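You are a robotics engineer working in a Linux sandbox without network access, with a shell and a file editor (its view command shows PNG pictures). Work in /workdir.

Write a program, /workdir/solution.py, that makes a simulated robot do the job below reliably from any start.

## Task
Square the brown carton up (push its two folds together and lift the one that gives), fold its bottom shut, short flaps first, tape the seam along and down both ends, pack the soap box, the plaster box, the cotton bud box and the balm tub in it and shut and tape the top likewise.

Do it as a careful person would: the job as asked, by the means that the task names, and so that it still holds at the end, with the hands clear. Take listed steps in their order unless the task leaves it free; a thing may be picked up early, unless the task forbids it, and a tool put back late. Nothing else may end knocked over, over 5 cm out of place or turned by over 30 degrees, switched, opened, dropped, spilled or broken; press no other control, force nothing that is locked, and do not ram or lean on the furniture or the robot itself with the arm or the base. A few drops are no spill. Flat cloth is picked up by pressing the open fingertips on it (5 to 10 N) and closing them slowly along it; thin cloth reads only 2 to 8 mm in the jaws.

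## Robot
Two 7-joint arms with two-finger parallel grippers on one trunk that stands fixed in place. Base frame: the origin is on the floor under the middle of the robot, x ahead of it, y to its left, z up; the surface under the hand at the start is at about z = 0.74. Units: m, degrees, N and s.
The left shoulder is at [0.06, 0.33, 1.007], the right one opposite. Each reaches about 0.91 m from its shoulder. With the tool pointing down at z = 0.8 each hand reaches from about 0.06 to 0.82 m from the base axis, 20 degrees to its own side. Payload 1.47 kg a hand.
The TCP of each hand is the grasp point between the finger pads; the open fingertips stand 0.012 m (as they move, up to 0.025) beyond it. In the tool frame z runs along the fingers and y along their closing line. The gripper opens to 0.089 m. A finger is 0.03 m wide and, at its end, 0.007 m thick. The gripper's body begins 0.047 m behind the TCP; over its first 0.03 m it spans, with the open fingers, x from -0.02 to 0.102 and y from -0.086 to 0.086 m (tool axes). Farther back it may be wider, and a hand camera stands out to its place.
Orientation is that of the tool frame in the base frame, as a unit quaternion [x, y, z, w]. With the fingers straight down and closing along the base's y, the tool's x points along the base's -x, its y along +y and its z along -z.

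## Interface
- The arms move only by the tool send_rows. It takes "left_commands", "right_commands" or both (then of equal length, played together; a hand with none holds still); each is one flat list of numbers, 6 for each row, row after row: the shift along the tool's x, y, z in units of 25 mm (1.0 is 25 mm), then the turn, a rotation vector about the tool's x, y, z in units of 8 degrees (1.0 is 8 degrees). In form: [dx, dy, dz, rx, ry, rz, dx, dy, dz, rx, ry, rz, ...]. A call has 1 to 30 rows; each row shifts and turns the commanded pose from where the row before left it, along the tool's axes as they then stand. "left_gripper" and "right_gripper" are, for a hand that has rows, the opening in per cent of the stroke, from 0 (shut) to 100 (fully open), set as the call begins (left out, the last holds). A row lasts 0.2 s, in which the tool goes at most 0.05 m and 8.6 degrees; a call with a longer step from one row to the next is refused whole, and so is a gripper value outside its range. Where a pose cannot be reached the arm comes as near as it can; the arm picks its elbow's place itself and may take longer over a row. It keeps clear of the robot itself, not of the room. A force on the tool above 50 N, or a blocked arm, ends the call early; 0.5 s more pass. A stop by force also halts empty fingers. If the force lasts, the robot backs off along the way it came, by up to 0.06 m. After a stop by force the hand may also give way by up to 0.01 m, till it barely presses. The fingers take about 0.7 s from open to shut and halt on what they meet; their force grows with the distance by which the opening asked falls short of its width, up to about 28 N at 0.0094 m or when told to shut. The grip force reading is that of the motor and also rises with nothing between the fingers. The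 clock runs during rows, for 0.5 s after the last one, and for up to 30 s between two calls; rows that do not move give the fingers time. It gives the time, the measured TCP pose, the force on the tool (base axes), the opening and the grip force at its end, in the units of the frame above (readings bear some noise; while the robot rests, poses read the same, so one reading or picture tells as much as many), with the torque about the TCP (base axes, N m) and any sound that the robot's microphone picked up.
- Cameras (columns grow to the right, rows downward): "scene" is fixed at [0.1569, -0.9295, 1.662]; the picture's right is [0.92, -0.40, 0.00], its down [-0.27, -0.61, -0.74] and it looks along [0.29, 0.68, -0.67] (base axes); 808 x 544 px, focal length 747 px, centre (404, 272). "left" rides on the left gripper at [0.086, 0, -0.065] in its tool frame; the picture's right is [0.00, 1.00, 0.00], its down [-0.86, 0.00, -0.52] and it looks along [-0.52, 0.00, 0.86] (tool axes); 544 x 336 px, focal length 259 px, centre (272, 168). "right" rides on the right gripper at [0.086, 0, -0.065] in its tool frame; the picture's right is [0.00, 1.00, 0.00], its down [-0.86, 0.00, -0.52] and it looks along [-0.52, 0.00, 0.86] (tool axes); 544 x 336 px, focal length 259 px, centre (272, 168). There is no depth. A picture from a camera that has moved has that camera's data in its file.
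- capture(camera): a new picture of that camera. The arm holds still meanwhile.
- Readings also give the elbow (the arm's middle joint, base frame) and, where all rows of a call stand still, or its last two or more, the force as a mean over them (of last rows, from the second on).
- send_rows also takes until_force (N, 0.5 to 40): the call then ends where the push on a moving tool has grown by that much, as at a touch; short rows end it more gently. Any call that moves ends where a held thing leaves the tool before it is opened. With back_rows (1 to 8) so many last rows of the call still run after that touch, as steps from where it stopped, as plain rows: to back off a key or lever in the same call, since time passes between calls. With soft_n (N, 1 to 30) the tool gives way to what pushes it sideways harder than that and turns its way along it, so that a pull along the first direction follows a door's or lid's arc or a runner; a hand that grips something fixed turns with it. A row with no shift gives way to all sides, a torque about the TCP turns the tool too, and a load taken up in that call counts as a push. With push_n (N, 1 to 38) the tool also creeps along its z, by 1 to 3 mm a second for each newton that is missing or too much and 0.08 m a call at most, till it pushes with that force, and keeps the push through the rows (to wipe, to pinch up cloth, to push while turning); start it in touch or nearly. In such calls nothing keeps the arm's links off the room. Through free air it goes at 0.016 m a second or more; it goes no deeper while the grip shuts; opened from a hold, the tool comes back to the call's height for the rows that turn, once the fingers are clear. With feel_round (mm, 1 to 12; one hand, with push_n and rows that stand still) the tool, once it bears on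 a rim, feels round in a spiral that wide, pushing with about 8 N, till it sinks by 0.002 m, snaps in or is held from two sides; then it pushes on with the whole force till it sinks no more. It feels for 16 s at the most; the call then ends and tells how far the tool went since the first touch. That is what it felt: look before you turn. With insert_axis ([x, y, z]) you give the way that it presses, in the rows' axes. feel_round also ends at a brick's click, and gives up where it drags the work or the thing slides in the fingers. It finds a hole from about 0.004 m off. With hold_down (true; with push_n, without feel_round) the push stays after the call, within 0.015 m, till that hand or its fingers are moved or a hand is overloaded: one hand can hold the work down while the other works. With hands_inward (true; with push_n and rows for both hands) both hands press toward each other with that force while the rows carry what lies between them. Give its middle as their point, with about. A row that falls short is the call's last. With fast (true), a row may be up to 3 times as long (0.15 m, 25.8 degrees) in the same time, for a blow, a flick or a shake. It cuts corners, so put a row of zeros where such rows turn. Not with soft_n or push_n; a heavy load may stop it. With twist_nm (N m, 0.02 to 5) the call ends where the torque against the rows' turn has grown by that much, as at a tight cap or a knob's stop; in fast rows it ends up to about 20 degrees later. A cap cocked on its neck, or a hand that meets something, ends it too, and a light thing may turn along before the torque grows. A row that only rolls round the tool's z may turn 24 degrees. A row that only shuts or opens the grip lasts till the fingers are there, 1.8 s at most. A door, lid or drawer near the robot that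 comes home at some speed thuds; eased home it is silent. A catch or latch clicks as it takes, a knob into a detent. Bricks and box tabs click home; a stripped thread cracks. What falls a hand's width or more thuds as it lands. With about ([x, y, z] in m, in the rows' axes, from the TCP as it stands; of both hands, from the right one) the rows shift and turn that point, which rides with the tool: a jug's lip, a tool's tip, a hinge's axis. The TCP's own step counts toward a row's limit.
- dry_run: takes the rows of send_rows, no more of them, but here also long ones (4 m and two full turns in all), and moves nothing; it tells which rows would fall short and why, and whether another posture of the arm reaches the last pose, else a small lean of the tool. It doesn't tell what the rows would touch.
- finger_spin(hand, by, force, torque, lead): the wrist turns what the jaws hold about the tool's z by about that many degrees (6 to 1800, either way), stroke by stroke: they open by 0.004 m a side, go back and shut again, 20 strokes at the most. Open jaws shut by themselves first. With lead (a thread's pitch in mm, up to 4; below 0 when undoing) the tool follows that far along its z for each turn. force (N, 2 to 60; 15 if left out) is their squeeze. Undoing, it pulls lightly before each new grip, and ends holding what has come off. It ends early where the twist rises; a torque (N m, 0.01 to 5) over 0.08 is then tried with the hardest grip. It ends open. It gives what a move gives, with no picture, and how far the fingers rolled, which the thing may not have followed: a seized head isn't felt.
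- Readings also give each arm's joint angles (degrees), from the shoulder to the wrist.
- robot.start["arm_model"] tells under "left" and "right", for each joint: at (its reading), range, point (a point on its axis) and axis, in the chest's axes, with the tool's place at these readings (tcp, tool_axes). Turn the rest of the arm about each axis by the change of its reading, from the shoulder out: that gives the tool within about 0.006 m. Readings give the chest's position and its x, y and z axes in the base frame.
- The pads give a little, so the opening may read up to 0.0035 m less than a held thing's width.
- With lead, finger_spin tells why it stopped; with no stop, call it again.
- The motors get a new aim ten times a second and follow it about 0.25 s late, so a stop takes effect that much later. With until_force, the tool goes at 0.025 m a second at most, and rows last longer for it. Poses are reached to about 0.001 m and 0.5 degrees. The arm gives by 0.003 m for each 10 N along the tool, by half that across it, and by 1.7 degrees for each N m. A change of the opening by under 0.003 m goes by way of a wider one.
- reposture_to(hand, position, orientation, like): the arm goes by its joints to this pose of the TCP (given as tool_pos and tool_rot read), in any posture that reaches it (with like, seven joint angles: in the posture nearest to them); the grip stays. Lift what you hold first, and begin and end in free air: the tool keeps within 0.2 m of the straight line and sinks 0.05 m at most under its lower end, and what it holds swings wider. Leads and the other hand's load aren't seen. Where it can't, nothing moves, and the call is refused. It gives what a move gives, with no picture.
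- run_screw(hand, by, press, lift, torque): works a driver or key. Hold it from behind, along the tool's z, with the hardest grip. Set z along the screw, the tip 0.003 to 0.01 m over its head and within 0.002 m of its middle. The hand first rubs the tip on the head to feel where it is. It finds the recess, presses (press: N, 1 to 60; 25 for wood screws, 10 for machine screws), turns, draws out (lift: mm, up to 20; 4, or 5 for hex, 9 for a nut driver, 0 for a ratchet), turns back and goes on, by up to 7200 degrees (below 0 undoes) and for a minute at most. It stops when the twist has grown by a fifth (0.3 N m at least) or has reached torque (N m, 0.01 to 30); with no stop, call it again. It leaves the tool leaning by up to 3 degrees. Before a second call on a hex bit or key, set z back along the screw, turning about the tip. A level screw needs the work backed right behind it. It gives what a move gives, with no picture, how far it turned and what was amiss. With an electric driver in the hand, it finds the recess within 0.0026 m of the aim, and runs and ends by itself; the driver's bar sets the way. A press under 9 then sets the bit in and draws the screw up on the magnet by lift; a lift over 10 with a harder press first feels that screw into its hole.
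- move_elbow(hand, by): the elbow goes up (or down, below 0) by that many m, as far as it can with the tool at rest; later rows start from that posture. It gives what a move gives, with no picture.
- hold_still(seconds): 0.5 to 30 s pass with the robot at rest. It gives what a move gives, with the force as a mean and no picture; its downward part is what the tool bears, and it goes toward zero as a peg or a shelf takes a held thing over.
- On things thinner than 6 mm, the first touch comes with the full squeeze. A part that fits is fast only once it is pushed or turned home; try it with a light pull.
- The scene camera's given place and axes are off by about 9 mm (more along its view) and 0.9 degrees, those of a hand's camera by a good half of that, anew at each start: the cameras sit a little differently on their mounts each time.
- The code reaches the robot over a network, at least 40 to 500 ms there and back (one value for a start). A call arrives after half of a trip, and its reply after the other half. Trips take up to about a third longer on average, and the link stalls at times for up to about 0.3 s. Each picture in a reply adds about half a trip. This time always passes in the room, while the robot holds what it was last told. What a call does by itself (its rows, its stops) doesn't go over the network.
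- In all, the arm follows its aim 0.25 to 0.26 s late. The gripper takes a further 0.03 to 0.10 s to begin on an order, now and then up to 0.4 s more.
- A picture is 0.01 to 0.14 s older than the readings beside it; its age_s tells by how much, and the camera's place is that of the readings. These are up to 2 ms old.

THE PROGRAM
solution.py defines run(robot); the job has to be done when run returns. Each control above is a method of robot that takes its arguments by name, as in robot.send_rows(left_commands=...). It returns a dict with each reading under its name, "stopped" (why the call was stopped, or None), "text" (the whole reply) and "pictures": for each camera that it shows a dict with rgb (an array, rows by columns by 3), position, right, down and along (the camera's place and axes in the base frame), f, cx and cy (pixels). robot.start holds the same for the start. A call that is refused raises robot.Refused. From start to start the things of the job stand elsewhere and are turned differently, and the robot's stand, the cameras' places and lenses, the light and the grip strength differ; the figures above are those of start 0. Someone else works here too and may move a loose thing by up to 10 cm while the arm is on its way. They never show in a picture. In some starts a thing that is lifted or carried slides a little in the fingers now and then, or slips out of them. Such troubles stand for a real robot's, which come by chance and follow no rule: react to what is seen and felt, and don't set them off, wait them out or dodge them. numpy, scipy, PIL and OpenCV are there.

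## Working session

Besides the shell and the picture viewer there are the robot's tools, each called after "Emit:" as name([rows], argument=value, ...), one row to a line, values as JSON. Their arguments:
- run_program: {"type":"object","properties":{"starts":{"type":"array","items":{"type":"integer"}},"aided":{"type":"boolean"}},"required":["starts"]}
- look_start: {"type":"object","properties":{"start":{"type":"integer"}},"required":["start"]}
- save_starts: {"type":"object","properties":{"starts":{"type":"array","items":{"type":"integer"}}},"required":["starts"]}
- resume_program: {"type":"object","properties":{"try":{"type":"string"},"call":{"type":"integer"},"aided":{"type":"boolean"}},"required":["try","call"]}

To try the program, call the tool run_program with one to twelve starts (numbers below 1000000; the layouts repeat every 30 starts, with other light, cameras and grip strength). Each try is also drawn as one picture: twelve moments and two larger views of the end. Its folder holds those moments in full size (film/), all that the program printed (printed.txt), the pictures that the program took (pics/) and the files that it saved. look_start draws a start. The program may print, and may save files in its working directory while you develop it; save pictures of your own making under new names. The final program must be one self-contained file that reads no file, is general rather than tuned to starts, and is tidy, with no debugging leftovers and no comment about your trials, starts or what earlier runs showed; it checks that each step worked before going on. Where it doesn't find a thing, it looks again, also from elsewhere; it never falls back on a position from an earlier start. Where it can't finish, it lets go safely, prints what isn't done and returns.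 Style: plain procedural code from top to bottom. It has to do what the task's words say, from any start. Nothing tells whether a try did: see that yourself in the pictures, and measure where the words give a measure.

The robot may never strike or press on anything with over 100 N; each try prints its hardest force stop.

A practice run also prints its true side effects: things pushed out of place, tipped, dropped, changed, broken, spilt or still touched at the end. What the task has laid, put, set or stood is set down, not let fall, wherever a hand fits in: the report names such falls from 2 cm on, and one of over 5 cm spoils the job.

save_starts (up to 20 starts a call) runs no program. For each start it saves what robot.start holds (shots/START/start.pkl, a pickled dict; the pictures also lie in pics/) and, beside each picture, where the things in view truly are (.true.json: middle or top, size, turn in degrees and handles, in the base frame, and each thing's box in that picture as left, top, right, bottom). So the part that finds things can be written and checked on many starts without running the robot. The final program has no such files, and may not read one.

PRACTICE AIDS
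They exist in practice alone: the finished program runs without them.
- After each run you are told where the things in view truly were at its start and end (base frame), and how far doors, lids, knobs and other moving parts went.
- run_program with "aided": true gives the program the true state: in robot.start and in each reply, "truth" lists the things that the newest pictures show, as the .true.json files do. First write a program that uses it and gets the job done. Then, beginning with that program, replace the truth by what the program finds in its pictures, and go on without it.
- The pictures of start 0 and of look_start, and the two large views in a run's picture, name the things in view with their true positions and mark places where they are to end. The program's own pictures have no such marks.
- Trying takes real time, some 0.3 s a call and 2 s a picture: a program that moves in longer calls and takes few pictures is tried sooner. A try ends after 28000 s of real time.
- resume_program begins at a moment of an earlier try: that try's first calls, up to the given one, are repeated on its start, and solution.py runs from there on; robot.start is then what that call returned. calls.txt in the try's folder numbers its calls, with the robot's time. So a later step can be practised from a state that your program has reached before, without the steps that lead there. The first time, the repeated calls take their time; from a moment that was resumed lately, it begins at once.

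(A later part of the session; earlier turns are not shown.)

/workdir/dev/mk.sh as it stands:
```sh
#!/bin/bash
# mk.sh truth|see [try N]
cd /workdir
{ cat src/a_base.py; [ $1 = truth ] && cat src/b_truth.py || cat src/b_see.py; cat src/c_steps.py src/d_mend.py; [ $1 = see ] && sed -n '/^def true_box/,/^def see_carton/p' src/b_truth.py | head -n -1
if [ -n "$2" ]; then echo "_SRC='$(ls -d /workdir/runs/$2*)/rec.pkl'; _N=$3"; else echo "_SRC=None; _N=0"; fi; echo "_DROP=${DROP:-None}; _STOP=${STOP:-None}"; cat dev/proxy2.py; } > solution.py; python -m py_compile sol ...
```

Emit:
run_program(starts=[150,151,152,153,154,155,156,157,158,159,160,161], aided=false)

```text
start 150: the program ran to its end; ended at 982 s after 476 calls; force stops 0; side effects: none; picture: runs/066_start150/film.png
truly, at the start (base frame, m): brown carton middle [0.421, -0.005, 0.742], turned -90.0 degrees; soap box middle [0.374, 0.305, 0.761], turned -90.0 degrees; brown carton inside top [0.376, -0.005, 0.818], turned -90.0 degrees; plaster box middle [0.374, 0.215, 0.759], turned -90.0 degrees; cotton bud box middle [0.496, 0.305, 0.763], turned -90.0 degrees; balm tub middle [0.496, 0.215, 0.762], turned -90.0 degrees; brown carton back wall middle [0.421, -0.155, 0.751], turned to 178.0 degrees (shut 90.0, open 0.0); brown carton back top flap middle [0.51, -0.155, 0.751], turned to 0.0 degrees (shut 90.0, open 0.0); goods board middle [0.436, 0.26, 0.744], turned -90.0 degrees; brown carton right wall middle [0.421, -0.19, 0.744], turned to 2.0 degrees (shut 90.0, open 0.0); brown carton right top flap middle [0.506, -0.19, 0.744], turned to -0.0 degrees (shut 90.0, open 0.0); brown carton back bottom flap middle [0.332, -0.155, 0.751], turned to 0.0 degrees (shut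 90.0, open 0.0); brown carton front top flap middle [0.51, -0.005, 0.742], turned to 0.0 degrees (shut 90.0, open 0.0); brown carton left wall middle [0.421, 0.03, 0.748], turned to 2.0 degrees (shut 90.0, open 0.0); brown carton left top flap middle [0.506, 0.03, 0.748], turned to 0.0 degrees (shut 90.0, open 0.0); brown carton right bottom flap middle [0.336, -0.19, 0.744], turned to -0.0 degrees (shut 90.0, open 0.0)
truly, at the end (base frame, m): brown carton middle [0.488, -0.084, 0.792], turned -88.0 degrees; brown carton right top flap middle [0.413, -0.161, 0.839], turned to 90.0 degrees (shut 90.0, open 0.0); brown carton left top flap middle [0.408, -0.013, 0.839], turned to 90.0 degrees (shut 90.0, open 0.0); brown carton right wall middle [0.415, -0.199, 0.792], turned to 89.8 degrees (shut 90.0, open 0.0); brown carton left wall middle [0.407, 0.025, 0.792], turned to 89.8 degrees (shut 90.0, open 0.0); red tape gun middle [0.442, -0.401, 0.769], turned -5.0 degrees; goods board middle [0.436, 0.26, 0.744], turned -90.0 degrees; brown carton back top flap middle [0.372, -0.089, 0.843], turned to 90.3 degrees (shut 90.0, open 0.0); brown carton front top flap middle [0.45, -0.085, 0.843], turned to 90.3 degrees (shut 90.0, open 0.0); brown carton back wall middle [0.334, -0.09, 0.792], turned to 90.2 degrees (shut 90.0, open 0.0); leaflet middle [0.785, -0.142, 0.873], turned -88.0 degrees
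truly, parts that move: brown carton back wall turns from 90 (shut) to 0 (open) degrees: 178 at the start, 45 to 178 on the way, 90.2 at the end; brown carton back top flap turns from 90 (shut) to 0 (open) degrees: 0 at the start, -2.3 to 90.3 on the way, 90.3 at the end; brown carton right wall turns from 90 (shut) to 0 (open) degrees: 2 at the start, 2 to 135 on the way, 89.8 at the end; brown carton right top flap turns from 90 (shut) to 0 (open) degrees: -0 at the start, -0 to 135.8 on the way, 90 at the end; brown carton back bottom flap turns from 90 (shut) to 0 (open) degrees: 0 at the start, 0 to 90.3 on the way, 90 at the end; brown carton front top flap turns from 90 (shut) to 0 (open) degrees: 0 at the start, -2.5 to 90.3 on the way, 90.3 at the end; brown carton left wall turns from 90 (shut) to 0 (open) degrees: 2 at the start, 2 to 135 on the way, 89.8 at the end; brown carton left top flap turns from 90 (shut) to 0 (open) degrees: 0 at the start, 0 to 138.6 on the way, 90 at the end

start 151: the program ran to its end; ended at 1142 s after 495 calls; force stops 0; side effects: none; picture: runs/066_start151/film.png
truly, at the start (base frame, m): brown carton middle [0.371, -0.055, 0.742], turned -90.0 degrees; soap box middle [0.554, 0.271, 0.761], turned 85.0 degrees; brown carton inside top [0.326, -0.055, 0.818], turned -90.0 degrees; plaster box middle [0.563, 0.361, 0.759], turned 85.0 degrees; cotton bud box middle [0.433, 0.283, 0.763], turned 85.0 degrees; balm tub middle [0.442, 0.373, 0.762], turned 85.0 degrees; goods board middle [0.497, 0.322, 0.744], turned 85.0 degrees; brown carton left wall middle [0.371, -0.02, 0.748], turned to 2.0 degrees (shut 90.0, open 0.0); brown carton back wall middle [0.371, -0.205, 0.751], turned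 to 178.0 degrees (shut 90.0, open 0.0); brown carton left top flap middle [0.456, -0.02, 0.748], turned to 0.0 degrees (shut 90.0, open 0.0); brown carton front top flap middle [0.46, -0.055, 0.742], turned to 0.0 degrees (shut 90.0, open 0.0); brown carton left bottom flap middle [0.286, -0.02, 0.748], turned to 0.0 degrees (shut 90.0, open 0.0); brown carton front bottom flap middle [0.282, -0.055, 0.742], turned to 0.0 degrees (shut 90.0, open 0.0); brown carton back top flap middle [0.46, -0.205, 0.751], turned to 0.0 degrees (shut 90.0, open 0.0); brown carton back bottom flap middle [0.282, -0.205, 0.751], turned to 0.0 degrees (shut 90.0, open 0.0); brown carton right wall middle [0.371, -0.24, 0.744], turned to 2.0 degrees (shut 90.0, open 0.0)
truly, at the end (base frame, m): brown carton middle [0.482, -0.089, 0.792], turned -91.0 degrees; brown carton right top flap middle [0.404, -0.161, 0.839], turned to 90.0 degrees (shut 90.0, open 0.0); brown carton left top flap middle [0.406, -0.014, 0.839], turned to 90.0 degrees (shut 90.0, open 0.0); brown carton right wall middle [0.403, -0.2, 0.792], turned to 89.8 degrees (shut 90.0, open 0.0); brown carton left wall middle [0.407, 0.024, 0.792], turned to 89.8 degrees (shut 90.0, open 0.0); brown carton back top flap middle [0.366, -0.087, 0.843], turned to 90.3 degrees (shut 90.0, open 0.0); brown carton front top flap middle [0.444, -0.088, 0.843], turned to 90.3 degrees (shut 90.0, open 0.0); red tape gun middle [0.495, -0.456, 0.769], turned -14.0 degrees; brown carton back wall middle [0.328, -0.087, 0.792], turned to 90.2 degrees (shut 90.0, open 0.0); goods board middle [0.497, 0.322, 0.744], turned 85.0 degrees; leaflet middle [0.705, -0.127, 0.873], turned -95.0 degrees
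truly, parts that move: brown carton left wall turns from 90 (shut) to 0 (open) degrees: 2 at the start, 2 to 135 on the way, 89.8 at the end; brown carton back wall turns from 90 (shut) to 0 (open) degrees: 178 at the start, 45 to 178 on the way, 90.2 at the end; brown carton left top flap turns from 90 (shut) to 0 (open) degrees: 0 at the start, 0 to 137.5 on the way, 90 at the end; brown carton front top flap turns from 90 (shut) to 0 (open) degrees: 0 at the start, -2.7 to 90.3 on the way, 90.3 at the end; brown carton left bottom flap turns from 90 (shut) to 0 (open) degrees: 0 at the start, 0 to 142.1 on the way, 89.7 at the end; brown carton front bottom flap turns from 90 (shut) to 0 (open) degrees: 0 at the start, 0 to 90.3 on the way, 90 at the end; brown carton back top flap turns from 90 (shut) to 0 (open) degrees: 0 at the start, -2 to 90.3 on the way, 90.3 at the end; brown carton back bottom flap turns from 90 (shut) to 0 (open) degrees: 0 at the start, 0 to 90.3 on the way, 90 at the end

start 152: the program ran to its end; ended at 1042 s after 540 calls; force stops 0; side effects: none; picture: runs/066_start152/film.png
truly, at the start (base frame, m): brown carton middle [0.421, -0.055, 0.742], turned -90.0 degrees; soap box middle [0.441, 0.28, 0.761], turned 59.0 degrees; brown carton inside top [0.376, -0.055, 0.818], turned -90.0 degrees; plaster box middle [0.488, 0.357, 0.759], turned 59.0 degrees; cotton bud box middle [0.337, 0.344, 0.763], turned 59.0 degrees; balm tub middle [0.383, 0.421, 0.762], turned 59.0 degrees; brown carton left wall middle [0.421, -0.02, 0.748], turned to 2.0 degrees (shut 90.0, open 0.0); brown carton front top flap middle [0.51, -0.055, 0.742], turned to 0.0 degrees (shut 90.0, open 0.0); brown carton left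 top flap middle [0.506, -0.02, 0.748], turned to 0.0 degrees (shut 90.0, open 0.0); brown carton back wall middle [0.421, -0.205, 0.751], turned to 178.0 degrees (shut 90.0, open 0.0); brown carton back top flap middle [0.51, -0.205, 0.751], turned to 0.0 degrees (shut 90.0, open 0.0); brown carton left bottom flap middle [0.336, -0.02, 0.748], turned to 0.0 degrees (shut 90.0, open 0.0); brown carton front bottom flap middle [0.332, -0.055, 0.742], turned to 0.0 degrees (shut 90.0, open 0.0); brown carton right wall middle [0.421, -0.24, 0.744], turned to 2.0 degrees (shut 90.0, open 0.0); brown carton back bottom flap middle [0.332, -0.205, 0.751], turned to 0.0 degrees (shut 90.0, open 0.0); brown carton right top flap middle [0.506, -0.24, 0.744], turned to -0.0 degrees (shut 90.0, open 0.0)
truly, at the end (base frame, m): brown carton middle [0.482, -0.091, 0.792], turned -92.0 degrees; brown carton right top flap middle [0.403, -0.162, 0.839], turned to 90.0 degrees (shut 90.0, open 0.0); brown carton left top flap middle [0.407, -0.015, 0.839], turned to 90.0 degrees (shut 90.0, open 0.0); brown carton right wall middle [0.402, -0.2, 0.792], turned to 89.6 degrees (shut 90.0, open 0.0); brown carton left wall middle [0.408, 0.023, 0.792], turned to 89.6 degrees (shut 90.0, open 0.0); brown carton back top flap middle [0.366, -0.088, 0.843], turned to 90.3 degrees (shut 90.0, open 0.0); brown carton front top flap middle [0.443, -0.089, 0.843], turned to 90.3 degrees (shut 90.0, open 0.0); red tape gun middle [0.488, -0.463, 0.769], turned 3.0 degrees; brown carton back wall middle [0.328, -0.087, 0.792], turned to 90.4 degrees (shut 90.0, open 0.0); goods board middle [0.411, 0.351, 0.744], turned 59.0 degrees; leaflet middle [0.795, -0.18, 0.873], turned -93.0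 degrees
truly, parts that move: brown carton left wall turns from 90 (shut) to 0 (open) degrees: 2 at the start, 2 to 135 on the way, 89.6 at the end; brown carton front top flap turns from 90 (shut) to 0 (open) degrees: 0 at the start, -3.2 to 90.3 on the way, 90.3 at the end; brown carton left top flap turns from 90 (shut) to 0 (open) degrees: 0 at the start, 0 to 137.7 on the way, 90 at the end; brown carton back wall turns from 90 (shut) to 0 (open) degrees: 178 at the start, 45 to 178 on the way, 90.4 at the end; brown carton back top flap turns from 90 (shut) to 0 (open) degrees: 0 at the start, -3.7 to 90.3 on the way, 90.3 at the end; brown carton left bottom flap turns from 90 (shut) to 0 (open) degrees: 0 at the start, 0 to 141.2 on the way, 89.7 at the end; brown carton front bottom flap turns from 90 (shut) to 0 (open) degrees: 0 at the start, 0 to 90.3 on the way, 90 at the end; brown carton right wall turns from 90 (shut) to 0 (open) degrees: 2 at the start, 2 to 135 on the way, 89.6 at the end
Trouble: a thing slipped out of the left hand

start 153: the program ran to its end; ended at 1104 s after 481 calls; force stops 0; side effects: none; picture: runs/066_start153/film.png
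truly, at the start (base frame, m): brown carton middle [0.371, -0.055, 0.742], turned -90.0 degrees; soap box middle [0.428, 0.356, 0.761], turned -95.0 degrees; brown carton inside top [0.326, -0.055, 0.818], turned -90.0 degrees; plaster box middle [0.421, 0.266, 0.759], turned -95.0 degrees; cotton bud box middle [0.549, 0.346, 0.763], turned -95.0 degrees; balm tub middle [0.542, 0.257, 0.762], turned -95.0 degrees; brown carton left top flap middle [0.456, -0.02, 0.748], turned to 0.0 degrees (shut 90.0, open 0.0); brown carton front top flap middle [0.46, -0.055, 0.742], turned to 0.0 degrees (shut 90.0, open 0.0); brown carton left wall middle [0.371, -0.02, 0.748], turned to 2.0 degrees (shut 90.0, open 0.0); brown carton back top flap middle [0.46, -0.205, 0.751], turned to 0.0 degrees (shut 90.0, open 0.0); brown carton back wall middle [0.371, -0.205, 0.751], turned to 178.0 degrees (shut 90.0, open 0.0); brown carton right top flap middle [0.456, -0.24, 0.744], turned to -0.0 degrees (shut 90.0, open 0.0); brown carton left bottom flap middle [0.286, -0.02, 0.748], turned to 0.0 degrees (shut 90.0, open 0.0); brown carton front bottom flap middle [0.282, -0.055, 0.742], turned to 0.0 degrees (shut 90.0, open 0.0); brown carton right wall middle [0.371, -0.24, 0.744], turned to 2.0 degrees (shut 90.0, open 0.0); brown carton back bottom flap middle [0.282, -0.205, 0.751], turned to 0.0 degrees (shut 90.0, open 0.0)
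truly, at the end (base frame, m): brown carton middle [0.484, -0.087, 0.792], turned -90.0 degrees; brown carton right top flap middle [0.407, -0.161, 0.839], turned to 90.0 degrees (shut 90.0, open 0.0); brown carton left top flap middle [0.407, -0.013, 0.839], turned to 90.0 degrees (shut 90.0, open 0.0); brown carton right wall middle [0.407, -0.199, 0.792], turned to 89.9 degrees (shut 90.0, open 0.0); brown carton left wall middle [0.407, 0.025, 0.792], turned to 89.9 degrees (shut 90.0, open 0.0); brown carton back top flap middle [0.368, -0.087, 0.843], turned to 90.3 degrees (shut 90.0, open 0.0); brown carton front top flap middle [0.446, -0.087, 0.843], turned to 90.3 degrees (shut 90.0, open 0.0); goods board middle [0.486, 0.306, 0.744], turned -95.0 degrees; brown carton back wall middle [0.33, -0.087, 0.792], turned to 90.1 degrees (shut 90.0, open 0.0); leaflet middle [0.736, -0.127, 0.873], turned -97.0 degrees
truly, parts that move: brown carton left top flap turns from 90 (shut) to 0 (open) degrees: 0 at the start, 0 to 137.3 on the way, 90 at the end; brown carton front top flap turns from 90 (shut) to 0 (open) degrees: 0 at the start, -3 to 90.3 on the way, 90.3 at the end; brown carton left wall turns from 90 (shut) to 0 (open) degrees: 2 at the start, 2 to 135 on the way, 89.9 at the end; brown carton back top flap turns from 90 (shut) to 0 (open) degrees: 0 at the start, -3.5 to 90.3 on the way, 90.3 at the end; brown carton back wall turns from 90 (shut) to 0 (open) degrees: 178 at the start, 45 to 178 on the way, 90.1 at the end; brown carton right top flap turns from 90 (shut) to 0 (open) degrees: -0 at the start, -0 to 136.6 on the way, 90 at the end; brown carton left bottom flap turns from 90 (shut) to 0 (open) degrees: 0 at the start, 0 to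 143.2 on the way, 89.7 at the end; brown carton front bottom flap turns from 90 (shut) to 0 (open) degrees: 0 at the start, -1.4 to 90.3 on the way, 90 at the end

start 154: the program ran to its end; ended at 949 s after 489 calls; force stops 0; side effects: none; picture: runs/066_start154/film.png
truly, at the start (base frame, m): brown carton middle [0.571, -0.055, 0.742], turned -90.0 degrees; soap box middle [0.521, 0.261, 0.761], turned -91.0 degrees; brown carton inside top [0.526, -0.055, 0.818], turned -90.0 degrees; plaster box middle [0.52, 0.171, 0.759], turned -91.0 degrees; cotton bud box middle [0.643, 0.26, 0.763], turned -91.0 degrees; balm tub middle [0.642, 0.17, 0.762], turned -91.0 degrees; goods board middle [0.583, 0.215, 0.744], turned -91.0 degrees; brown carton back bottom flap middle [0.482, -0.205, 0.751], turned to 0.0 degrees (shut 90.0, open 0.0); brown carton right bottom flap middle [0.486, -0.24, 0.744], turned to -0.0 degrees (shut 90.0, open 0.0); brown carton front bottom flap middle [0.482, -0.055, 0.742], turned to 0.0 degrees (shut 90.0, open 0.0); brown carton back wall middle [0.571, -0.205, 0.751], turned to 178.0 degrees (shut 90.0, open 0.0); brown carton left bottom flap middle [0.486, -0.02, 0.748], turned to 0.0 degrees (shut 90.0, open 0.0); brown carton right wall middle [0.571, -0.24, 0.744], turned to 2.0 degrees (shut 90.0, open 0.0); brown carton left wall middle [0.571, -0.02, 0.748], turned to 2.0 degrees (shut 90.0, open 0.0); brown carton back top flap middle [0.66, -0.205, 0.751], turned to 0.0 degrees (shut 90.0, open 0.0); brown carton right top flap middle [0.656, -0.24, 0.744], turned to -0.0 degrees (shut 90.0, open 0.0)
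truly, at the end (base frame, m): brown carton middle [0.562, -0.089, 0.792], turned -91.0 degrees; brown carton left top flap middle [0.487, -0.014, 0.839], turned to 90.0 degrees (shut 90.0, open 0.0); brown carton right top flap middle [0.484, -0.161, 0.839], turned to 90.0 degrees (shut 90.0, open 0.0); brown carton left wall middle [0.488, 0.024, 0.792], turned to 89.8 degrees (shut 90.0, open 0.0); brown carton right wall middle [0.483, -0.199, 0.792], turned to 89.8 degrees (shut 90.0, open 0.0); goods board middle [0.583, 0.215, 0.744], turned -91.0 degrees; brown carton back top flap middle [0.447, -0.087, 0.843], turned to 90.3 degrees (shut 90.0, open 0.0); brown carton front top flap middle [0.524, -0.088, 0.843], turned to 90.3 degrees (shut 90.0, open 0.0); brown carton back wall middle [0.409, -0.086, 0.792], turned to 90.2 degrees (shut 90.0, open 0.0); red tape gun middle [0.621, -0.475, 0.769], turned 13.0 degrees
truly, parts that move: brown carton back bottom flap turns from 90 (shut) to 0 (open) degrees: 0 at the start, 0 to 90.3 on the way, 90 at the end; brown carton right bottom flap turns from 90 (shut) to 0 (open) degrees: -0 at the start, -0 to 141.6 on the way, 89.7 at the end; brown carton front bottom flap turns from 90 (shut) to 0 (open) degrees: 0 at the start, 0 to 90.3 on the way, 90 at the end; brown carton back wall turns from 90 (shut) to 0 (open) degrees: 178 at the start, 45 to 178 on the way, 90.2 at the end; brown carton left bottom flap turns from 90 (shut) to 0 (open) degrees: 0 at the start, 0 to 142 on the way, 89.7 at the end; brown carton right wall turns from 90 (shut) to 0 (open) degrees: 2 at the start, 2 to 135 on the way, 89.8 at the end; brown carton left wall turns from 90 (shut) to 0 (open) degrees: 2 at the start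, 2 to 135 on the way, 89.8 at the end; brown carton back top flap turns from 90 (shut) to 0 (open) degrees: 0 at the start, -2.8 to 90.3 on the way, 90.3 at the end

start 155: the program ran to its end; ended at 1620 s after 744 calls; force stops 0; side effects: none; picture: runs/066_start155/film.png
truly, at the start (base frame, m): brown carton middle [0.571, -0.005, 0.742], turned -90.0 degrees; soap box middle [0.524, 0.305, 0.761], turned -90.0 degrees; brown carton inside top [0.526, -0.005, 0.818], turned -90.0 degrees; plaster box middle [0.524, 0.215, 0.759], turned -90.0 degrees; cotton bud box middle [0.646, 0.305, 0.763], turned -90.0 degrees; balm tub middle [0.646, 0.215, 0.762], turned -90.0 degrees; brown carton back bottom flap middle [0.482, -0.155, 0.751], turned to 0.0 degrees (shut 90.0, open 0.0); brown carton front bottom flap middle [0.482, -0.005, 0.742], turned to 0.0 degrees (shut 90.0, open 0.0); brown carton left bottom flap middle [0.486, 0.03, 0.748], turned to 0.0 degrees (shut 90.0, open 0.0); brown carton right bottom flap middle [0.486, -0.19, 0.744], turned to -0.0 degrees (shut 90.0, open 0.0); brown carton back wall middle [0.571, -0.155, 0.751], turned to 178.0 degrees (shut 90.0, open 0.0); brown carton left wall middle [0.571, 0.03, 0.748], turned to 2.0 degrees (shut 90.0, open 0.0); brown carton right wall middle [0.571, -0.19, 0.744], turned to 2.0 degrees (shut 90.0, open 0.0); goods board middle [0.586, 0.26, 0.744], turned -90.0 degrees; brown carton back top flap middle [0.66, -0.155, 0.751], turned to 0.0 degrees (shut 90.0, open 0.0); brown carton front top flap middle [0.66, -0.005, 0.742], turned to 0.0 degrees (shut 90.0, open 0.0)
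truly, at the end (base frame, m): brown carton middle [0.567, -0.089, 0.792], turned -91.0 degrees; brown carton right top flap middle [0.489, -0.161, 0.839], turned to 90.0 degrees (shut 90.0, open 0.0); brown carton left top flap middle [0.492, -0.014, 0.839], turned to 90.0 degrees (shut 90.0, open 0.0); brown carton right wall middle [0.488, -0.2, 0.792], turned to 89.8 degrees (shut 90.0, open 0.0); brown carton left wall middle [0.492, 0.024, 0.792], turned to 89.8 degrees (shut 90.0, open 0.0); brown carton front top flap middle [0.529, -0.088, 0.843], turned to 90.3 degrees (shut 90.0, open 0.0); brown carton back top flap middle [0.452, -0.087, 0.843], turned to 90.3 degrees (shut 90.0, open 0.0); goods board middle [0.586, 0.26, 0.744], turned -90.0 degrees; red tape gun middle [0.622, -0.423, 0.769], turned 7.0 degrees; brown carton back wall middle [0.413, -0.087, 0.792], turned to 90.2 degrees (shut 90.0, open 0.0)
truly, parts that move: brown carton back bottom flap turns from 90 (shut) to 0 (open) degrees: 0 at the start, 0 to 90.3 on the way, 90 at the end; brown carton front bottom flap turns from 90 (shut) to 0 (open) degrees: 0 at the start, 0 to 90.3 on the way, 90 at the end; brown carton left bottom flap turns from 90 (shut) to 0 (open) degrees: 0 at the start, 0 to 141.5 on the way, 89.7 at the end; brown carton right bottom flap turns from 90 (shut) to 0 (open) degrees: -0 at the start, -0 to 142.5 on the way, 89.7 at the end; brown carton back wall turns from 90 (shut) to 0 (open) degrees: 178 at the start, 45 to 178 on the way, 90.2 at the end; brown carton left wall turns from 90 (shut) to 0 (open) degrees: 2 at the start, 2 to 135 on the way, 89.8 at the end; brown carton right wall turns from 90 (shut) to 0 (open) degrees: 2 at the start, 2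 to 135 on the way, 89.8 at the end; brown carton back top flap turns from 90 (shut) to 0 (open) degrees: 0 at the start, -3.3 to 90.3 on the way, 90.3 at the end
Trouble: a thing slipped out of the right hand
Trouble: a thing slipped out of the right hand
Trouble: a thing slipped out of the right hand

start 156: the program ran to its end; ended at 684 s after 356 calls; force stops 0; side effects: plaster box was dropped, not set down; plaster box was let fall 30 cm into its place; picture: runs/066_start156/film.png
truly, at the start (base frame, m): brown carton middle [0.471, -0.055, 0.742], turned -90.0 degrees; soap box middle [0.424, 0.255, 0.761], turned -90.0 degrees; brown carton inside top [0.426, -0.055, 0.818], turned -90.0 degrees; plaster box middle [0.424, 0.165, 0.759], turned -90.0 degrees; cotton bud box middle [0.546, 0.255, 0.763], turned -90.0 degrees; balm tub middle [0.546, 0.165, 0.762], turned -90.0 degrees; goods board middle [0.486, 0.21, 0.744], turned -90.0 degrees; brown carton back wall middle [0.471, -0.205, 0.751], turned to 178.0 degrees (shut 90.0, open 0.0); brown carton back bottom flap middle [0.382, -0.205, 0.751], turned to 0.0 degrees (shut 90.0, open 0.0); brown carton left wall middle [0.471, -0.02, 0.748], turned to 2.0 degrees (shut 90.0, open 0.0); brown carton front bottom flap middle [0.382, -0.055, 0.742], turned to 0.0 degrees (shut 90.0, open 0.0); brown carton left bottom flap middle [0.386, -0.02, 0.748], turned to 0.0 degrees (shut 90.0, open 0.0); brown carton right wall middle [0.471, -0.24, 0.744], turned to 2.0 degrees (shut 90.0, open 0.0); brown carton back top flap middle [0.56, -0.205, 0.751], turned to 0.0 degrees (shut 90.0, open 0.0); brown carton right bottom flap middle [0.386, -0.24, 0.744], turned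 to -0.0 degrees (shut 90.0, open 0.0); brown carton front top flap middle [0.56, -0.055, 0.742], turned to 0.0 degrees (shut 90.0, open 0.0)
truly, at the end (base frame, m): brown carton middle [0.484, -0.089, 0.792], turned -91.0 degrees; soap box middle [0.454, -0.136, 0.762], turned -1.0 degrees; brown carton inside top [0.407, -0.087, 0.748], turned -91.0 degrees; plaster box middle [0.415, 0.106, 0.76], turned -87.0 degrees; cotton bud box middle [0.546, 0.255, 0.763], turned -90.0 degrees; balm tub middle [0.546, 0.165, 0.762], turned -90.0 degrees; brown carton back top flap middle [0.329, -0.091, 0.881], turned to -1.3 degrees (shut 90.0, open 0.0); brown carton right top flap middle [0.404, -0.202, 0.877], turned to 0.0 degrees (shut 90.0, open 0.0); brown carton front top flap middle [0.484, -0.089, 0.881], turned to -1.3 degrees (shut 90.0, open 0.0); brown carton left top flap middle [0.409, 0.022, 0.877], turned to -0.0 degrees (shut 90.0, open 0.0); brown carton back wall middle [0.33, -0.091, 0.792], turned to 92.5 degrees (shut 90.0, open 0.0); brown carton right wall middle [0.404, -0.202, 0.792], turned to 87.5 degrees (shut 90.0, open 0.0); brown carton left wall middle [0.409, 0.022, 0.792], turned to 87.5 degrees (shut 90.0, open 0.0); red tape gun middle [0.529, -0.472, 0.769], turned 15.0 degrees; brown carton back bottom flap middle [0.368, -0.092, 0.742], turned to 90.1 degrees (shut 90.0, open 0.0); brown carton right bottom flap middle [0.403, -0.164, 0.746], turned to 89.9 degrees (shut 90.0, open 0.0)
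truly, parts that move: brown carton back wall turns from 90 (shut) to 0 (open) degrees: 178 at the start, 45 to 178 on the way, 92.5 at the end; brown carton back bottom flap turns from 90 (shut) to 0 (open) degrees: 0 at the start, 0 to 90.3 on the way, 90.1 at the end; brown carton left wall turns from 90 (shut) to 0 (open) degrees: 2 at the start, 2 to 135 on the way, 87.5 at the end; brown carton front bottom flap turns from 90 (shut) to 0 (open) degrees: 0 at the start, 0 to 90.3 on the way, 90.2 at the end; brown carton left bottom flap turns from 90 (shut) to 0 (open) degrees: 0 at the start, 0 to 141 on the way, 89.9 at the end; brown carton right wall turns from 90 (shut) to 0 (open) degrees: 2 at the start, 2 to 135 on the way, 87.5 at the end; brown carton back top flap turns from 90 (shut) to 0 (open) degrees: 0 at the start, -1.5 to 5.4 on the way, -1.3 at the end; brown carton right bottom flap turns from 90 (shut) to 0 (open) degrees: -0 at the start, -0 to 142.7 on the way, 89.9 at the end
Trouble: the plaster box is not seen in the carton
Trouble: the hand finds no room beside the stray thing
Trouble: it found no way there; nothing moved
Trouble: the hand finds no room beside the stray thing
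Trouble: it found no way there; nothing moved
Trouble: the hand finds no room beside the stray thing
Trouble: it found no way there; nothing moved
Not done: pack the plaster box, pack the cotton bud box, pack the balm tub, fold the top's short flaps, shut and tape the top

start 157: the program ran to its end; ended at 1267 s after 578 calls; force stops 0; side effects: none; picture: runs/066_start157/film.png
truly, at the start (base frame, m): brown carton middle [0.521, -0.055, 0.742], turned -90.0 degrees; soap box middle [0.474, 0.255, 0.761], turned -90.0 degrees; brown carton inside top [0.476, -0.055, 0.818], turned -90.0 degrees; plaster box middle [0.474, 0.165, 0.759], turned -90.0 degrees; cotton bud box middle [0.596, 0.255, 0.763], turned -90.0 degrees; balm tub middle [0.596, 0.165, 0.762], turned -90.0 degrees; brown carton back top flap middle [0.61, -0.205, 0.751], turned to 0.0 degrees (shut 90.0, open 0.0); brown carton back wall middle [0.521, -0.205, 0.751], turned to 178.0 degrees (shut 90.0, open 0.0); brown carton front top flap middle [0.61, -0.055, 0.742], turned to 0.0 degrees (shut 90.0, open 0.0); brown carton back bottom flap middle [0.432, -0.205, 0.751], turned to 0.0 degrees (shut 90.0, open 0.0); brown carton left top flap middle [0.606, -0.02, 0.748], turned to 0.0 degrees (shut 90.0, open 0.0); red tape gun middle [0.657, -0.441, 0.769], turned -4.0 degrees; brown carton left wall middle [0.521, -0.02, 0.748], turned to 2.0 degrees (shut 90.0, open 0.0); leaflet middle [0.897, -0.131, 0.873], turned -91.0 degrees; brown carton front bottom flap middle [0.432, -0.055, 0.742], turned to 0.0 degrees (shut 90.0, open 0.0); goods board middle [0.536, 0.21, 0.744], turned -90.0 degrees
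truly, at the end (base frame, m): brown carton middle [0.519, -0.095, 0.792], turned -94.0 degrees; brown carton right top flap middle [0.437, -0.163, 0.839], turned to 90.0 degrees (shut 90.0, open 0.0); brown carton left top flap middle [0.448, -0.016, 0.839], turned to 90.0 degrees (shut 90.0, open 0.0); brown carton right wall middle [0.434, -0.201, 0.792], turned to 89.7 degrees (shut 90.0, open 0.0); brown carton left wall middle [0.451, 0.022, 0.792], turned to 89.7 degrees (shut 90.0, open 0.0); goods board middle [0.536, 0.21, 0.744], turned -90.0 degrees; brown carton back top flap middle [0.404, -0.087, 0.843], turned to 90.3 degrees (shut 90.0, open 0.0); brown carton front top flap middle [0.481, -0.092, 0.843], turned to 90.3 degrees (shut 90.0, open 0.0); brown carton back wall middle [0.366, -0.084, 0.792], turned to 90.3 degrees (shut 90.0, open 0.0); red tape gun middle [0.646, -0.442, 0.769], turned -5.0 degrees
truly, parts that move: brown carton back top flap turns from 90 (shut) to 0 (open) degrees: 0 at the start, -2.4 to 90.3 on the way, 90.3 at the end; brown carton back wall turns from 90 (shut) to 0 (open) degrees: 178 at the start, 45 to 178 on the way, 90.3 at the end; brown carton front top flap turns from 90 (shut) to 0 (open) degrees: 0 at the start, -2.2 to 90.3 on the way, 90.3 at the end; brown carton back bottom flap turns from 90 (shut) to 0 (open) degrees: 0 at the start, 0 to 90.3 on the way, 90 at the end; brown carton left top flap turns from 90 (shut) to 0 (open) degrees: 0 at the start, 0 to 137.8 on the way, 90 at the end; brown carton left wall turns from 90 (shut) to 0 (open) degrees: 2 at the start, 2 to 135 on the way, 89.7 at the end; brown carton front bottom flap turns from 90 (shut) to 0 (open) degrees: 0 at the start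, 0 to 90.3 on the way, 90 at the end; brown carton left bottom flap turns from 90 (shut) to 0 (open) degrees: 0 at the start, 0 to 142.9 on the way, 89.7 at the end
Trouble: a thing slipped out of the right hand

start 158: the program ran to its end; ended at 932 s after 481 calls; force stops 0; side effects: none; picture: runs/066_start158/film.png
truly, at the start (base frame, m): brown carton middle [0.421, -0.055, 0.742], turned -90.0 degrees; soap box middle [0.374, 0.255, 0.761], turned -90.0 degrees; brown carton inside top [0.376, -0.055, 0.818], turned -90.0 degrees; plaster box middle [0.374, 0.165, 0.759], turned -90.0 degrees; cotton bud box middle [0.496, 0.255, 0.763], turned -90.0 degrees; balm tub middle [0.496, 0.165, 0.762], turned -90.0 degrees; goods board middle [0.436, 0.21, 0.744], turned -90.0 degrees; brown carton left wall middle [0.421, -0.02, 0.748], turned to 2.0 degrees (shut 90.0, open 0.0); brown carton back wall middle [0.421, -0.205, 0.751], turned to 178.0 degrees (shut 90.0, open 0.0); brown carton front top flap middle [0.51, -0.055, 0.742], turned to 0.0 degrees (shut 90.0, open 0.0); brown carton left top flap middle [0.506, -0.02, 0.748], turned to 0.0 degrees (shut 90.0, open 0.0); brown carton back top flap middle [0.51, -0.205, 0.751], turned to 0.0 degrees (shut 90.0, open 0.0); brown carton left bottom flap middle [0.336, -0.02, 0.748], turned to 0.0 degrees (shut 90.0, open 0.0); brown carton front bottom flap middle [0.332, -0.055, 0.742], turned to 0.0 degrees (shut 90.0, open 0.0); brown carton right wall middle [0.421, -0.24, 0.744], turned to 2.0 degrees (shut 90.0, open 0.0); brown carton back bottom flap middle [0.332, -0.205, 0.751], turned to 0.0 degrees (shut 90.0, open 0.0)
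truly, at the end (base frame, m): brown carton middle [0.487, -0.088, 0.792], turned -91.0 degrees; brown carton right top flap middle [0.409, -0.16, 0.839], turned to 90.0 degrees (shut 90.0, open 0.0); brown carton left top flap middle [0.412, -0.013, 0.839], turned to 90.0 degrees (shut 90.0, open 0.0); brown carton right wall middle [0.408, -0.198, 0.792], turned to 89.9 degrees (shut 90.0, open 0.0); brown carton left wall middle [0.413, 0.025, 0.792], turned to 89.9 degrees (shut 90.0, open 0.0); goods board middle [0.436, 0.21, 0.744], turned -90.0 degrees; red tape gun middle [0.424, -0.449, 0.769], turned -1.0 degrees; brown carton back top flap middle [0.372, -0.086, 0.843], turned to 90.3 degrees (shut 90.0, open 0.0); brown carton front top flap middle [0.449, -0.087, 0.843], turned to 90.3 degrees (shut 90.0, open 0.0); brown carton back wall middle [0.334, -0.085, 0.792], turned to 90.1 degrees (shut 90.0, open 0.0); leaflet middle [0.713, -0.127, 0.873], turned -87.0 degrees
truly, parts that move: brown carton left wall turns from 90 (shut) to 0 (open) degrees: 2 at the start, 2 to 135 on the way, 89.9 at the end; brown carton back wall turns from 90 (shut) to 0 (open) degrees: 178 at the start, 45 to 178 on the way, 90.1 at the end; brown carton front top flap turns from 90 (shut) to 0 (open) degrees: 0 at the start, -2.2 to 90.3 on the way, 90.3 at the end; brown carton left top flap turns from 90 (shut) to 0 (open) degrees: 0 at the start, 0 to 137.9 on the way, 90 at the end; brown carton back top flap turns from 90 (shut) to 0 (open) degrees: 0 at the start, -1.8 to 90.3 on the way, 90.3 at the end; brown carton left bottom flap turns from 90 (shut) to 0 (open) degrees: 0 at the start, 0 to 141.1 on the way, 89.7 at the end; brown carton front bottom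 flap turns from 90 (shut) to 0 (open) degrees: 0 at the start, 0 to 90.3 on the way, 90 at the end; brown carton right wall turns from 90 (shut) to 0 (open) degrees: 2 at the start, 2 to 135 on the way, 89.9 at the end

start 159: the program ran to its end; ended at 1072 s after 508 calls; force stops 0; side effects: none; picture: runs/066_start159/film.png
truly, at the start (base frame, m): brown carton middle [0.521, -0.055, 0.742], turned -90.0 degrees; soap box middle [0.576, 0.418, 0.761], turned -125.0 degrees; brown carton inside top [0.476, -0.055, 0.818], turned -90.0 degrees; plaster box middle [0.524, 0.345, 0.759], turned -125.0 degrees; cotton bud box middle [0.675, 0.347, 0.763], turned -125.0 degrees; balm tub middle [0.623, 0.274, 0.762], turned -125.0 degrees; brown carton left bottom flap middle [0.436, -0.02, 0.748], turned to 0.0 degrees (shut 90.0, open 0.0); brown carton front bottom flap middle [0.432, -0.055, 0.742], turned to 0.0 degrees (shut 90.0, open 0.0); goods board middle [0.601, 0.345, 0.744], turned -125.0 degrees; brown carton left wall middle [0.521, -0.02, 0.748], turned to 2.0 degrees (shut 90.0, open 0.0); brown carton back bottom flap middle [0.432, -0.205, 0.751], turned to 0.0 degrees (shut 90.0, open 0.0); brown carton back wall middle [0.521, -0.205, 0.751], turned to 178.0 degrees (shut 90.0, open 0.0); brown carton right bottom flap middle [0.436, -0.24, 0.744], turned to -0.0 degrees (shut 90.0, open 0.0); brown carton left top flap middle [0.606, -0.02, 0.748], turned to 0.0 degrees (shut 90.0, open 0.0); brown carton right wall middle [0.521, -0.24, 0.744], turned to 2.0 degrees (shut 90.0, open 0.0); brown carton front top flap middle [0.61, -0.055, 0.742], turned to 0.0 degrees (shut 90.0, open 0.0)
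truly, at the end (base frame, m): brown carton middle [0.51, -0.085, 0.792], turned -89.0 degrees; brown carton right top flap middle [0.434, -0.16, 0.839], turned to 90.0 degrees (shut 90.0, open 0.0); brown carton left top flap middle [0.432, -0.013, 0.839], turned to 90.0 degrees (shut 90.0, open 0.0); brown carton right wall middle [0.434, -0.198, 0.792], turned to 89.7 degrees (shut 90.0, open 0.0); brown carton left wall middle [0.431, 0.025, 0.792], turned to 89.7 degrees (shut 90.0, open 0.0); brown carton back top flap middle [0.394, -0.087, 0.843], turned to 90.3 degrees (shut 90.0, open 0.0); brown carton front top flap middle [0.471, -0.086, 0.843], turned to 90.3 degrees (shut 90.0, open 0.0); brown carton back wall middle [0.356, -0.088, 0.792], turned to 90.3 degrees (shut 90.0, open 0.0); red tape gun middle [0.592, -0.482, 0.769], turned 13.0 degrees; goods board middle [0.601, 0.345, 0.744], turned -125.0 degrees
truly, parts that move: brown carton left bottom flap turns from 90 (shut) to 0 (open) degrees: 0 at the start, 0 to 141.1 on the way, 89.7 at the end; brown carton front bottom flap turns from 90 (shut) to 0 (open) degrees: 0 at the start, 0 to 90.3 on the way, 90 at the end; brown carton left wall turns from 90 (shut) to 0 (open) degrees: 2 at the start, 2 to 135 on the way, 89.7 at the end; brown carton back bottom flap turns from 90 (shut) to 0 (open) degrees: 0 at the start, 0 to 90.3 on the way, 90 at the end; brown carton back wall turns from 90 (shut) to 0 (open) degrees: 178 at the start, 45 to 178 on the way, 90.3 at the end; brown carton right bottom flap turns from 90 (shut) to 0 (open) degrees: -0 at the start, -0 to 142.9 on the way, 89.7 at the end; brown carton left top flap turns from 90 (shut) to 0 (open) degrees: 0 at the start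, 0 to 137.4 on the way, 90 at the end; brown carton right wall turns from 90 (shut) to 0 (open) degrees: 2 at the start, 2 to 135 on the way, 89.7 at the end
Trouble: the fingers did not get the balm tub

start 160: the program ran to its end; ended at 1040 s after 534 calls; force stops 7, the hardest at 62 N; side effects: balm tub was dropped, not set down; balm tub was let fall 5 cm into its place; picture: runs/066_start160/film.png
truly, at the start (base frame, m): soap box middle [0.304, 0.429, 0.761], turned -89.0 degrees; brown carton inside top [0.326, -0.005, 0.818], turned -90.0 degrees; plaster box middle [0.306, 0.339, 0.759], turned -89.0 degrees; cotton bud box middle [0.426, 0.431, 0.763], turned -89.0 degrees; balm tub middle [0.428, 0.341, 0.762], turned -89.0 degrees; goods board middle [0.367, 0.385, 0.744], turned -89.0 degrees; brown carton left wall middle [0.371, 0.03, 0.748], turned to 2.0 degrees (shut 90.0, open 0.0); brown carton left top flap middle [0.456, 0.03, 0.748], turned to 0.0 degrees (shut 90.0, open 0.0); brown carton front top flap middle [0.46, -0.005, 0.742], turned to 0.0 degrees (shut 90.0, open 0.0); brown carton left bottom flap middle [0.286, 0.03, 0.748], turned to 0.0 degrees (shut 90.0, open 0.0); brown carton front bottom flap middle [0.282, -0.005, 0.742], turned to 0.0 degrees (shut 90.0, open 0.0); brown carton back wall middle [0.371, -0.155, 0.751], turned to 178.0 degrees (shut 90.0, open 0.0); brown carton back top flap middle [0.46, -0.155, 0.751], turned to 0.0 degrees (shut 90.0, open 0.0); brown carton back bottom flap middle [0.282, -0.155, 0.751], turned to 0.0 degrees (shut 90.0, open 0.0); brown carton right wall middle [0.371, -0.19, 0.744], turned to 2.0 degrees (shut 90.0, open 0.0); brown carton right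 top flap middle [0.456, -0.19, 0.744], turned to -0.0 degrees (shut 90.0, open 0.0)
truly, at the end (base frame, m): brown carton middle [0.491, -0.097, 0.792], turned -94.0 degrees; soap box middle [0.46, -0.136, 0.763], turned -4.0 degrees; brown carton inside top [0.414, -0.091, 0.748], turned -94.0 degrees; plaster box middle [0.387, -0.138, 0.76], turned -3.0 degrees; cotton bud box middle [0.444, -0.048, 0.777], turned 179.0 degrees; balm tub middle [0.389, -0.048, 0.764], turned 176.0 degrees; brown carton back top flap middle [0.342, -0.089, 0.881], turned to 6.5 degrees (shut 90.0, open 0.0); brown carton front top flap middle [0.491, -0.097, 0.881], turned to 0.8 degrees (shut 90.0, open 0.0); brown carton right top flap middle [0.408, -0.166, 0.844], turned to 83.4 degrees (shut 90.0, open 0.0); brown carton left top flap middle [0.42, -0.018, 0.848], turned to 76.8 degrees (shut 90.0, open 0.0); brown carton back wall middle [0.338, -0.088, 0.793], turned to 91.0 degrees (shut 90.0, open 0.0); brown carton right wall middle [0.406, -0.204, 0.793], turned to 89.0 degrees (shut 90.0, open 0.0); brown carton left wall middle [0.422, 0.019, 0.793], turned to 89.0 degrees (shut 90.0, open 0.0); brown carton back bottom flap middle [0.375, -0.091, 0.742], turned to 89.8 degrees (shut 90.0, open 0.0); brown carton front bottom flap middle [0.453, -0.094, 0.742], turned to 89.9 degrees (shut 90.0, open 0.0); brown carton left bottom flap middle [0.42, -0.019, 0.746], turned to 89.7 degrees (shut 90.0, open 0.0)
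truly, parts that move: brown carton left wall turns from 90 (shut) to 0 (open) degrees: 2 at the start, 2 to 135 on the way, 89 at the end; brown carton left top flap turns from 90 (shut) to 0 (open) degrees: 0 at the start, 0 to 127.5 on the way, 76.8 at the end; brown carton front top flap turns from 90 (shut) to 0 (open) degrees: 0 at the start, -1.9 to 8.2 on the way, 0.8 at the end; brown carton left bottom flap turns from 90 (shut) to 0 (open) degrees: 0 at the start, 0 to 141.9 on the way, 89.7 at the end; brown carton front bottom flap turns from 90 (shut) to 0 (open) degrees: 0 at the start, -1.5 to 90.3 on the way, 89.9 at the end; brown carton back wall turns from 90 (shut) to 0 (open) degrees: 178 at the start, 45 to 178 on the way, 91 at the end; brown carton back top flap turns from 90 (shut) to 0 (open) degrees: 0 at the start, -1.9 to 17.3 on the way, 6.5 at the end; brown carton back bottom flap turns from 90 (shut) to 0 (open) degrees: 0 at the start, -1.5 to 90.3 on the way, 89.8 at the end
Trouble: the arm met something
Trouble: the arm met something
Trouble: the arm met something
Trouble: the arm met something
Trouble: the arm met something
Trouble: the arm met something
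Trouble: the arm met something
Not done: shut and tape the top

start 161: the program ran to its end; ended at 1193 s after 509 calls; force stops 0; side effects: none; picture: runs/066_start161/film.png
truly, at the start (base frame, m): brown carton middle [0.521, -0.055, 0.742], turned -90.0 degrees; soap box middle [0.474, 0.255, 0.761], turned -90.0 degrees; brown carton inside top [0.476, -0.055, 0.818], turned -90.0 degrees; plaster box middle [0.474, 0.165, 0.759], turned -90.0 degrees; cotton bud box middle [0.596, 0.255, 0.763], turned -90.0 degrees; balm tub middle [0.596, 0.165, 0.762], turned -90.0 degrees; brown carton back bottom flap middle [0.432, -0.205, 0.751], turned to 0.0 degrees (shut 90.0, open 0.0); brown carton back wall middle [0.521, -0.205, 0.751], turned to 178.0 degrees (shut 90.0, open 0.0); brown carton front bottom flap middle [0.432, -0.055, 0.742], turned to 0.0 degrees (shut 90.0, open 0.0); brown carton right bottom flap middle [0.436, -0.24, 0.744], turned to -0.0 degrees (shut 90.0, open 0.0); brown carton left bottom flap middle [0.436, -0.02, 0.748], turned to 0.0 degrees (shut 90.0, open 0.0); brown carton right wall middle [0.521, -0.24, 0.744], turned to 2.0 degrees (shut 90.0, open 0.0); brown carton left wall middle [0.521, -0.02, 0.748], turned to 2.0 degrees (shut 90.0, open 0.0); brown carton back top flap middle [0.61, -0.205, 0.751], turned to 0.0 degrees (shut 90.0, open 0.0); goods board middle [0.536, 0.21, 0.744], turned -90.0 degrees; brown carton right top flap middle [0.606, -0.24, 0.744], turned to -0.0 degrees (shut 90.0, open 0.0)
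truly, at the end (base frame, m): brown carton middle [0.518, -0.091, 0.792], turned -91.0 degrees; brown carton right top flap middle [0.44, -0.164, 0.839], turned to 90.0 degrees (shut 90.0, open 0.0); brown carton left top flap middle [0.443, -0.016, 0.839], turned to 90.0 degrees (shut 90.0, open 0.0); brown carton right wall middle [0.439, -0.202, 0.792], turned to 89.8 degrees (shut 90.0, open 0.0); brown carton left wall middle [0.443, 0.022, 0.792], turned to 89.8 degrees (shut 90.0, open 0.0); goods board middle [0.536, 0.21, 0.744], turned -90.0 degrees; brown carton back top flap middle [0.403, -0.089, 0.843], turned to 90.3 degrees (shut 90.0, open 0.0); brown carton front top flap middle [0.48, -0.09, 0.843], turned to 90.3 degrees (shut 90.0, open 0.0); brown carton back wall middle [0.364, -0.089, 0.792], turned to 90.2 degrees (shut 90.0, open 0.0); red tape gun middle [0.603, -0.458, 0.769], turned -1.0 degrees
truly, parts that move: brown carton back bottom flap turns from 90 (shut) to 0 (open) degrees: 0 at the start, 0 to 90.3 on the way, 90 at the end; brown carton back wall turns from 90 (shut) to 0 (open) degrees: 178 at the start, 45 to 178 on the way, 90.2 at the end; brown carton front bottom flap turns from 90 (shut) to 0 (open) degrees: 0 at the start, 0 to 90.3 on the way, 90 at the end; brown carton right bottom flap turns from 90 (shut) to 0 (open) degrees: -0 at the start, -0 to 142.5 on the way, 89.7 at the end; brown carton left bottom flap turns from 90 (shut) to 0 (open) degrees: 0 at the start, 0 to 141 on the way, 89.7 at the end; brown carton right wall turns from 90 (shut) to 0 (open) degrees: 2 at the start, 2 to 135 on the way, 89.8 at the end; brown carton left wall turns from 90 (shut) to 0 (open) degrees: 2 at the start, 2 to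 135 on the way, 89.8 at the end; brown carton back top flap turns from 90 (shut) to 0 (open) degrees: 0 at the start, -2 to 90.3 on the way, 90.3 at the end
Trouble: the fingers did not get the balm tub
```

```bash
cd /workdir; cp solution.py old/final_066.py; bash dev/mk.sh see; sed -n 235,275p runs/066_start156/calls.txt | cut -c1-150
```

```text
235 488.8 s send_rows
236 490.4 s send_rows
237 491.8 s send_rows
238 493.4 s send_rows
239 495.6 s send_rows
240 498.4 s send_rows
241 498.5 s capture
242 498.7 s capture
243 503.6 s send_rows
244 507.6 s send_rows
245 508.8 s send_rows
246 510.3 s send_rows
247 511.5 s send_rows
248 513.5 s send_rows
249 514.8 s send_rows
250 516.4 s send_rows
251 518.0 s send_rows
252 520.4 s send_rows
253 521.9 s send_rows
254 524.0 s send_rows
255 526.2 s send_rows
256 528.0 s send_rows
257 529.8 s send_rows
258 529.9 s capture
259 531.0 s send_rows
260 533.2 s reposture_to
261 535.5 s reposture_to
262 537.5 s send_rows
263 537.6 s capture
264 540.3 s send_rows
265 541.3 s send_rows
266 541.4 s capture
267 543.4 s send_rows
268 545.6 s send_rows
269 547.4 s send_rows
270 549.6 s send_rows
271 551.2 s send_rows
272 553.4 s send_rows
273 556.1 s send_rows
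274 556.2 s capture
275 556.4 s capture
```

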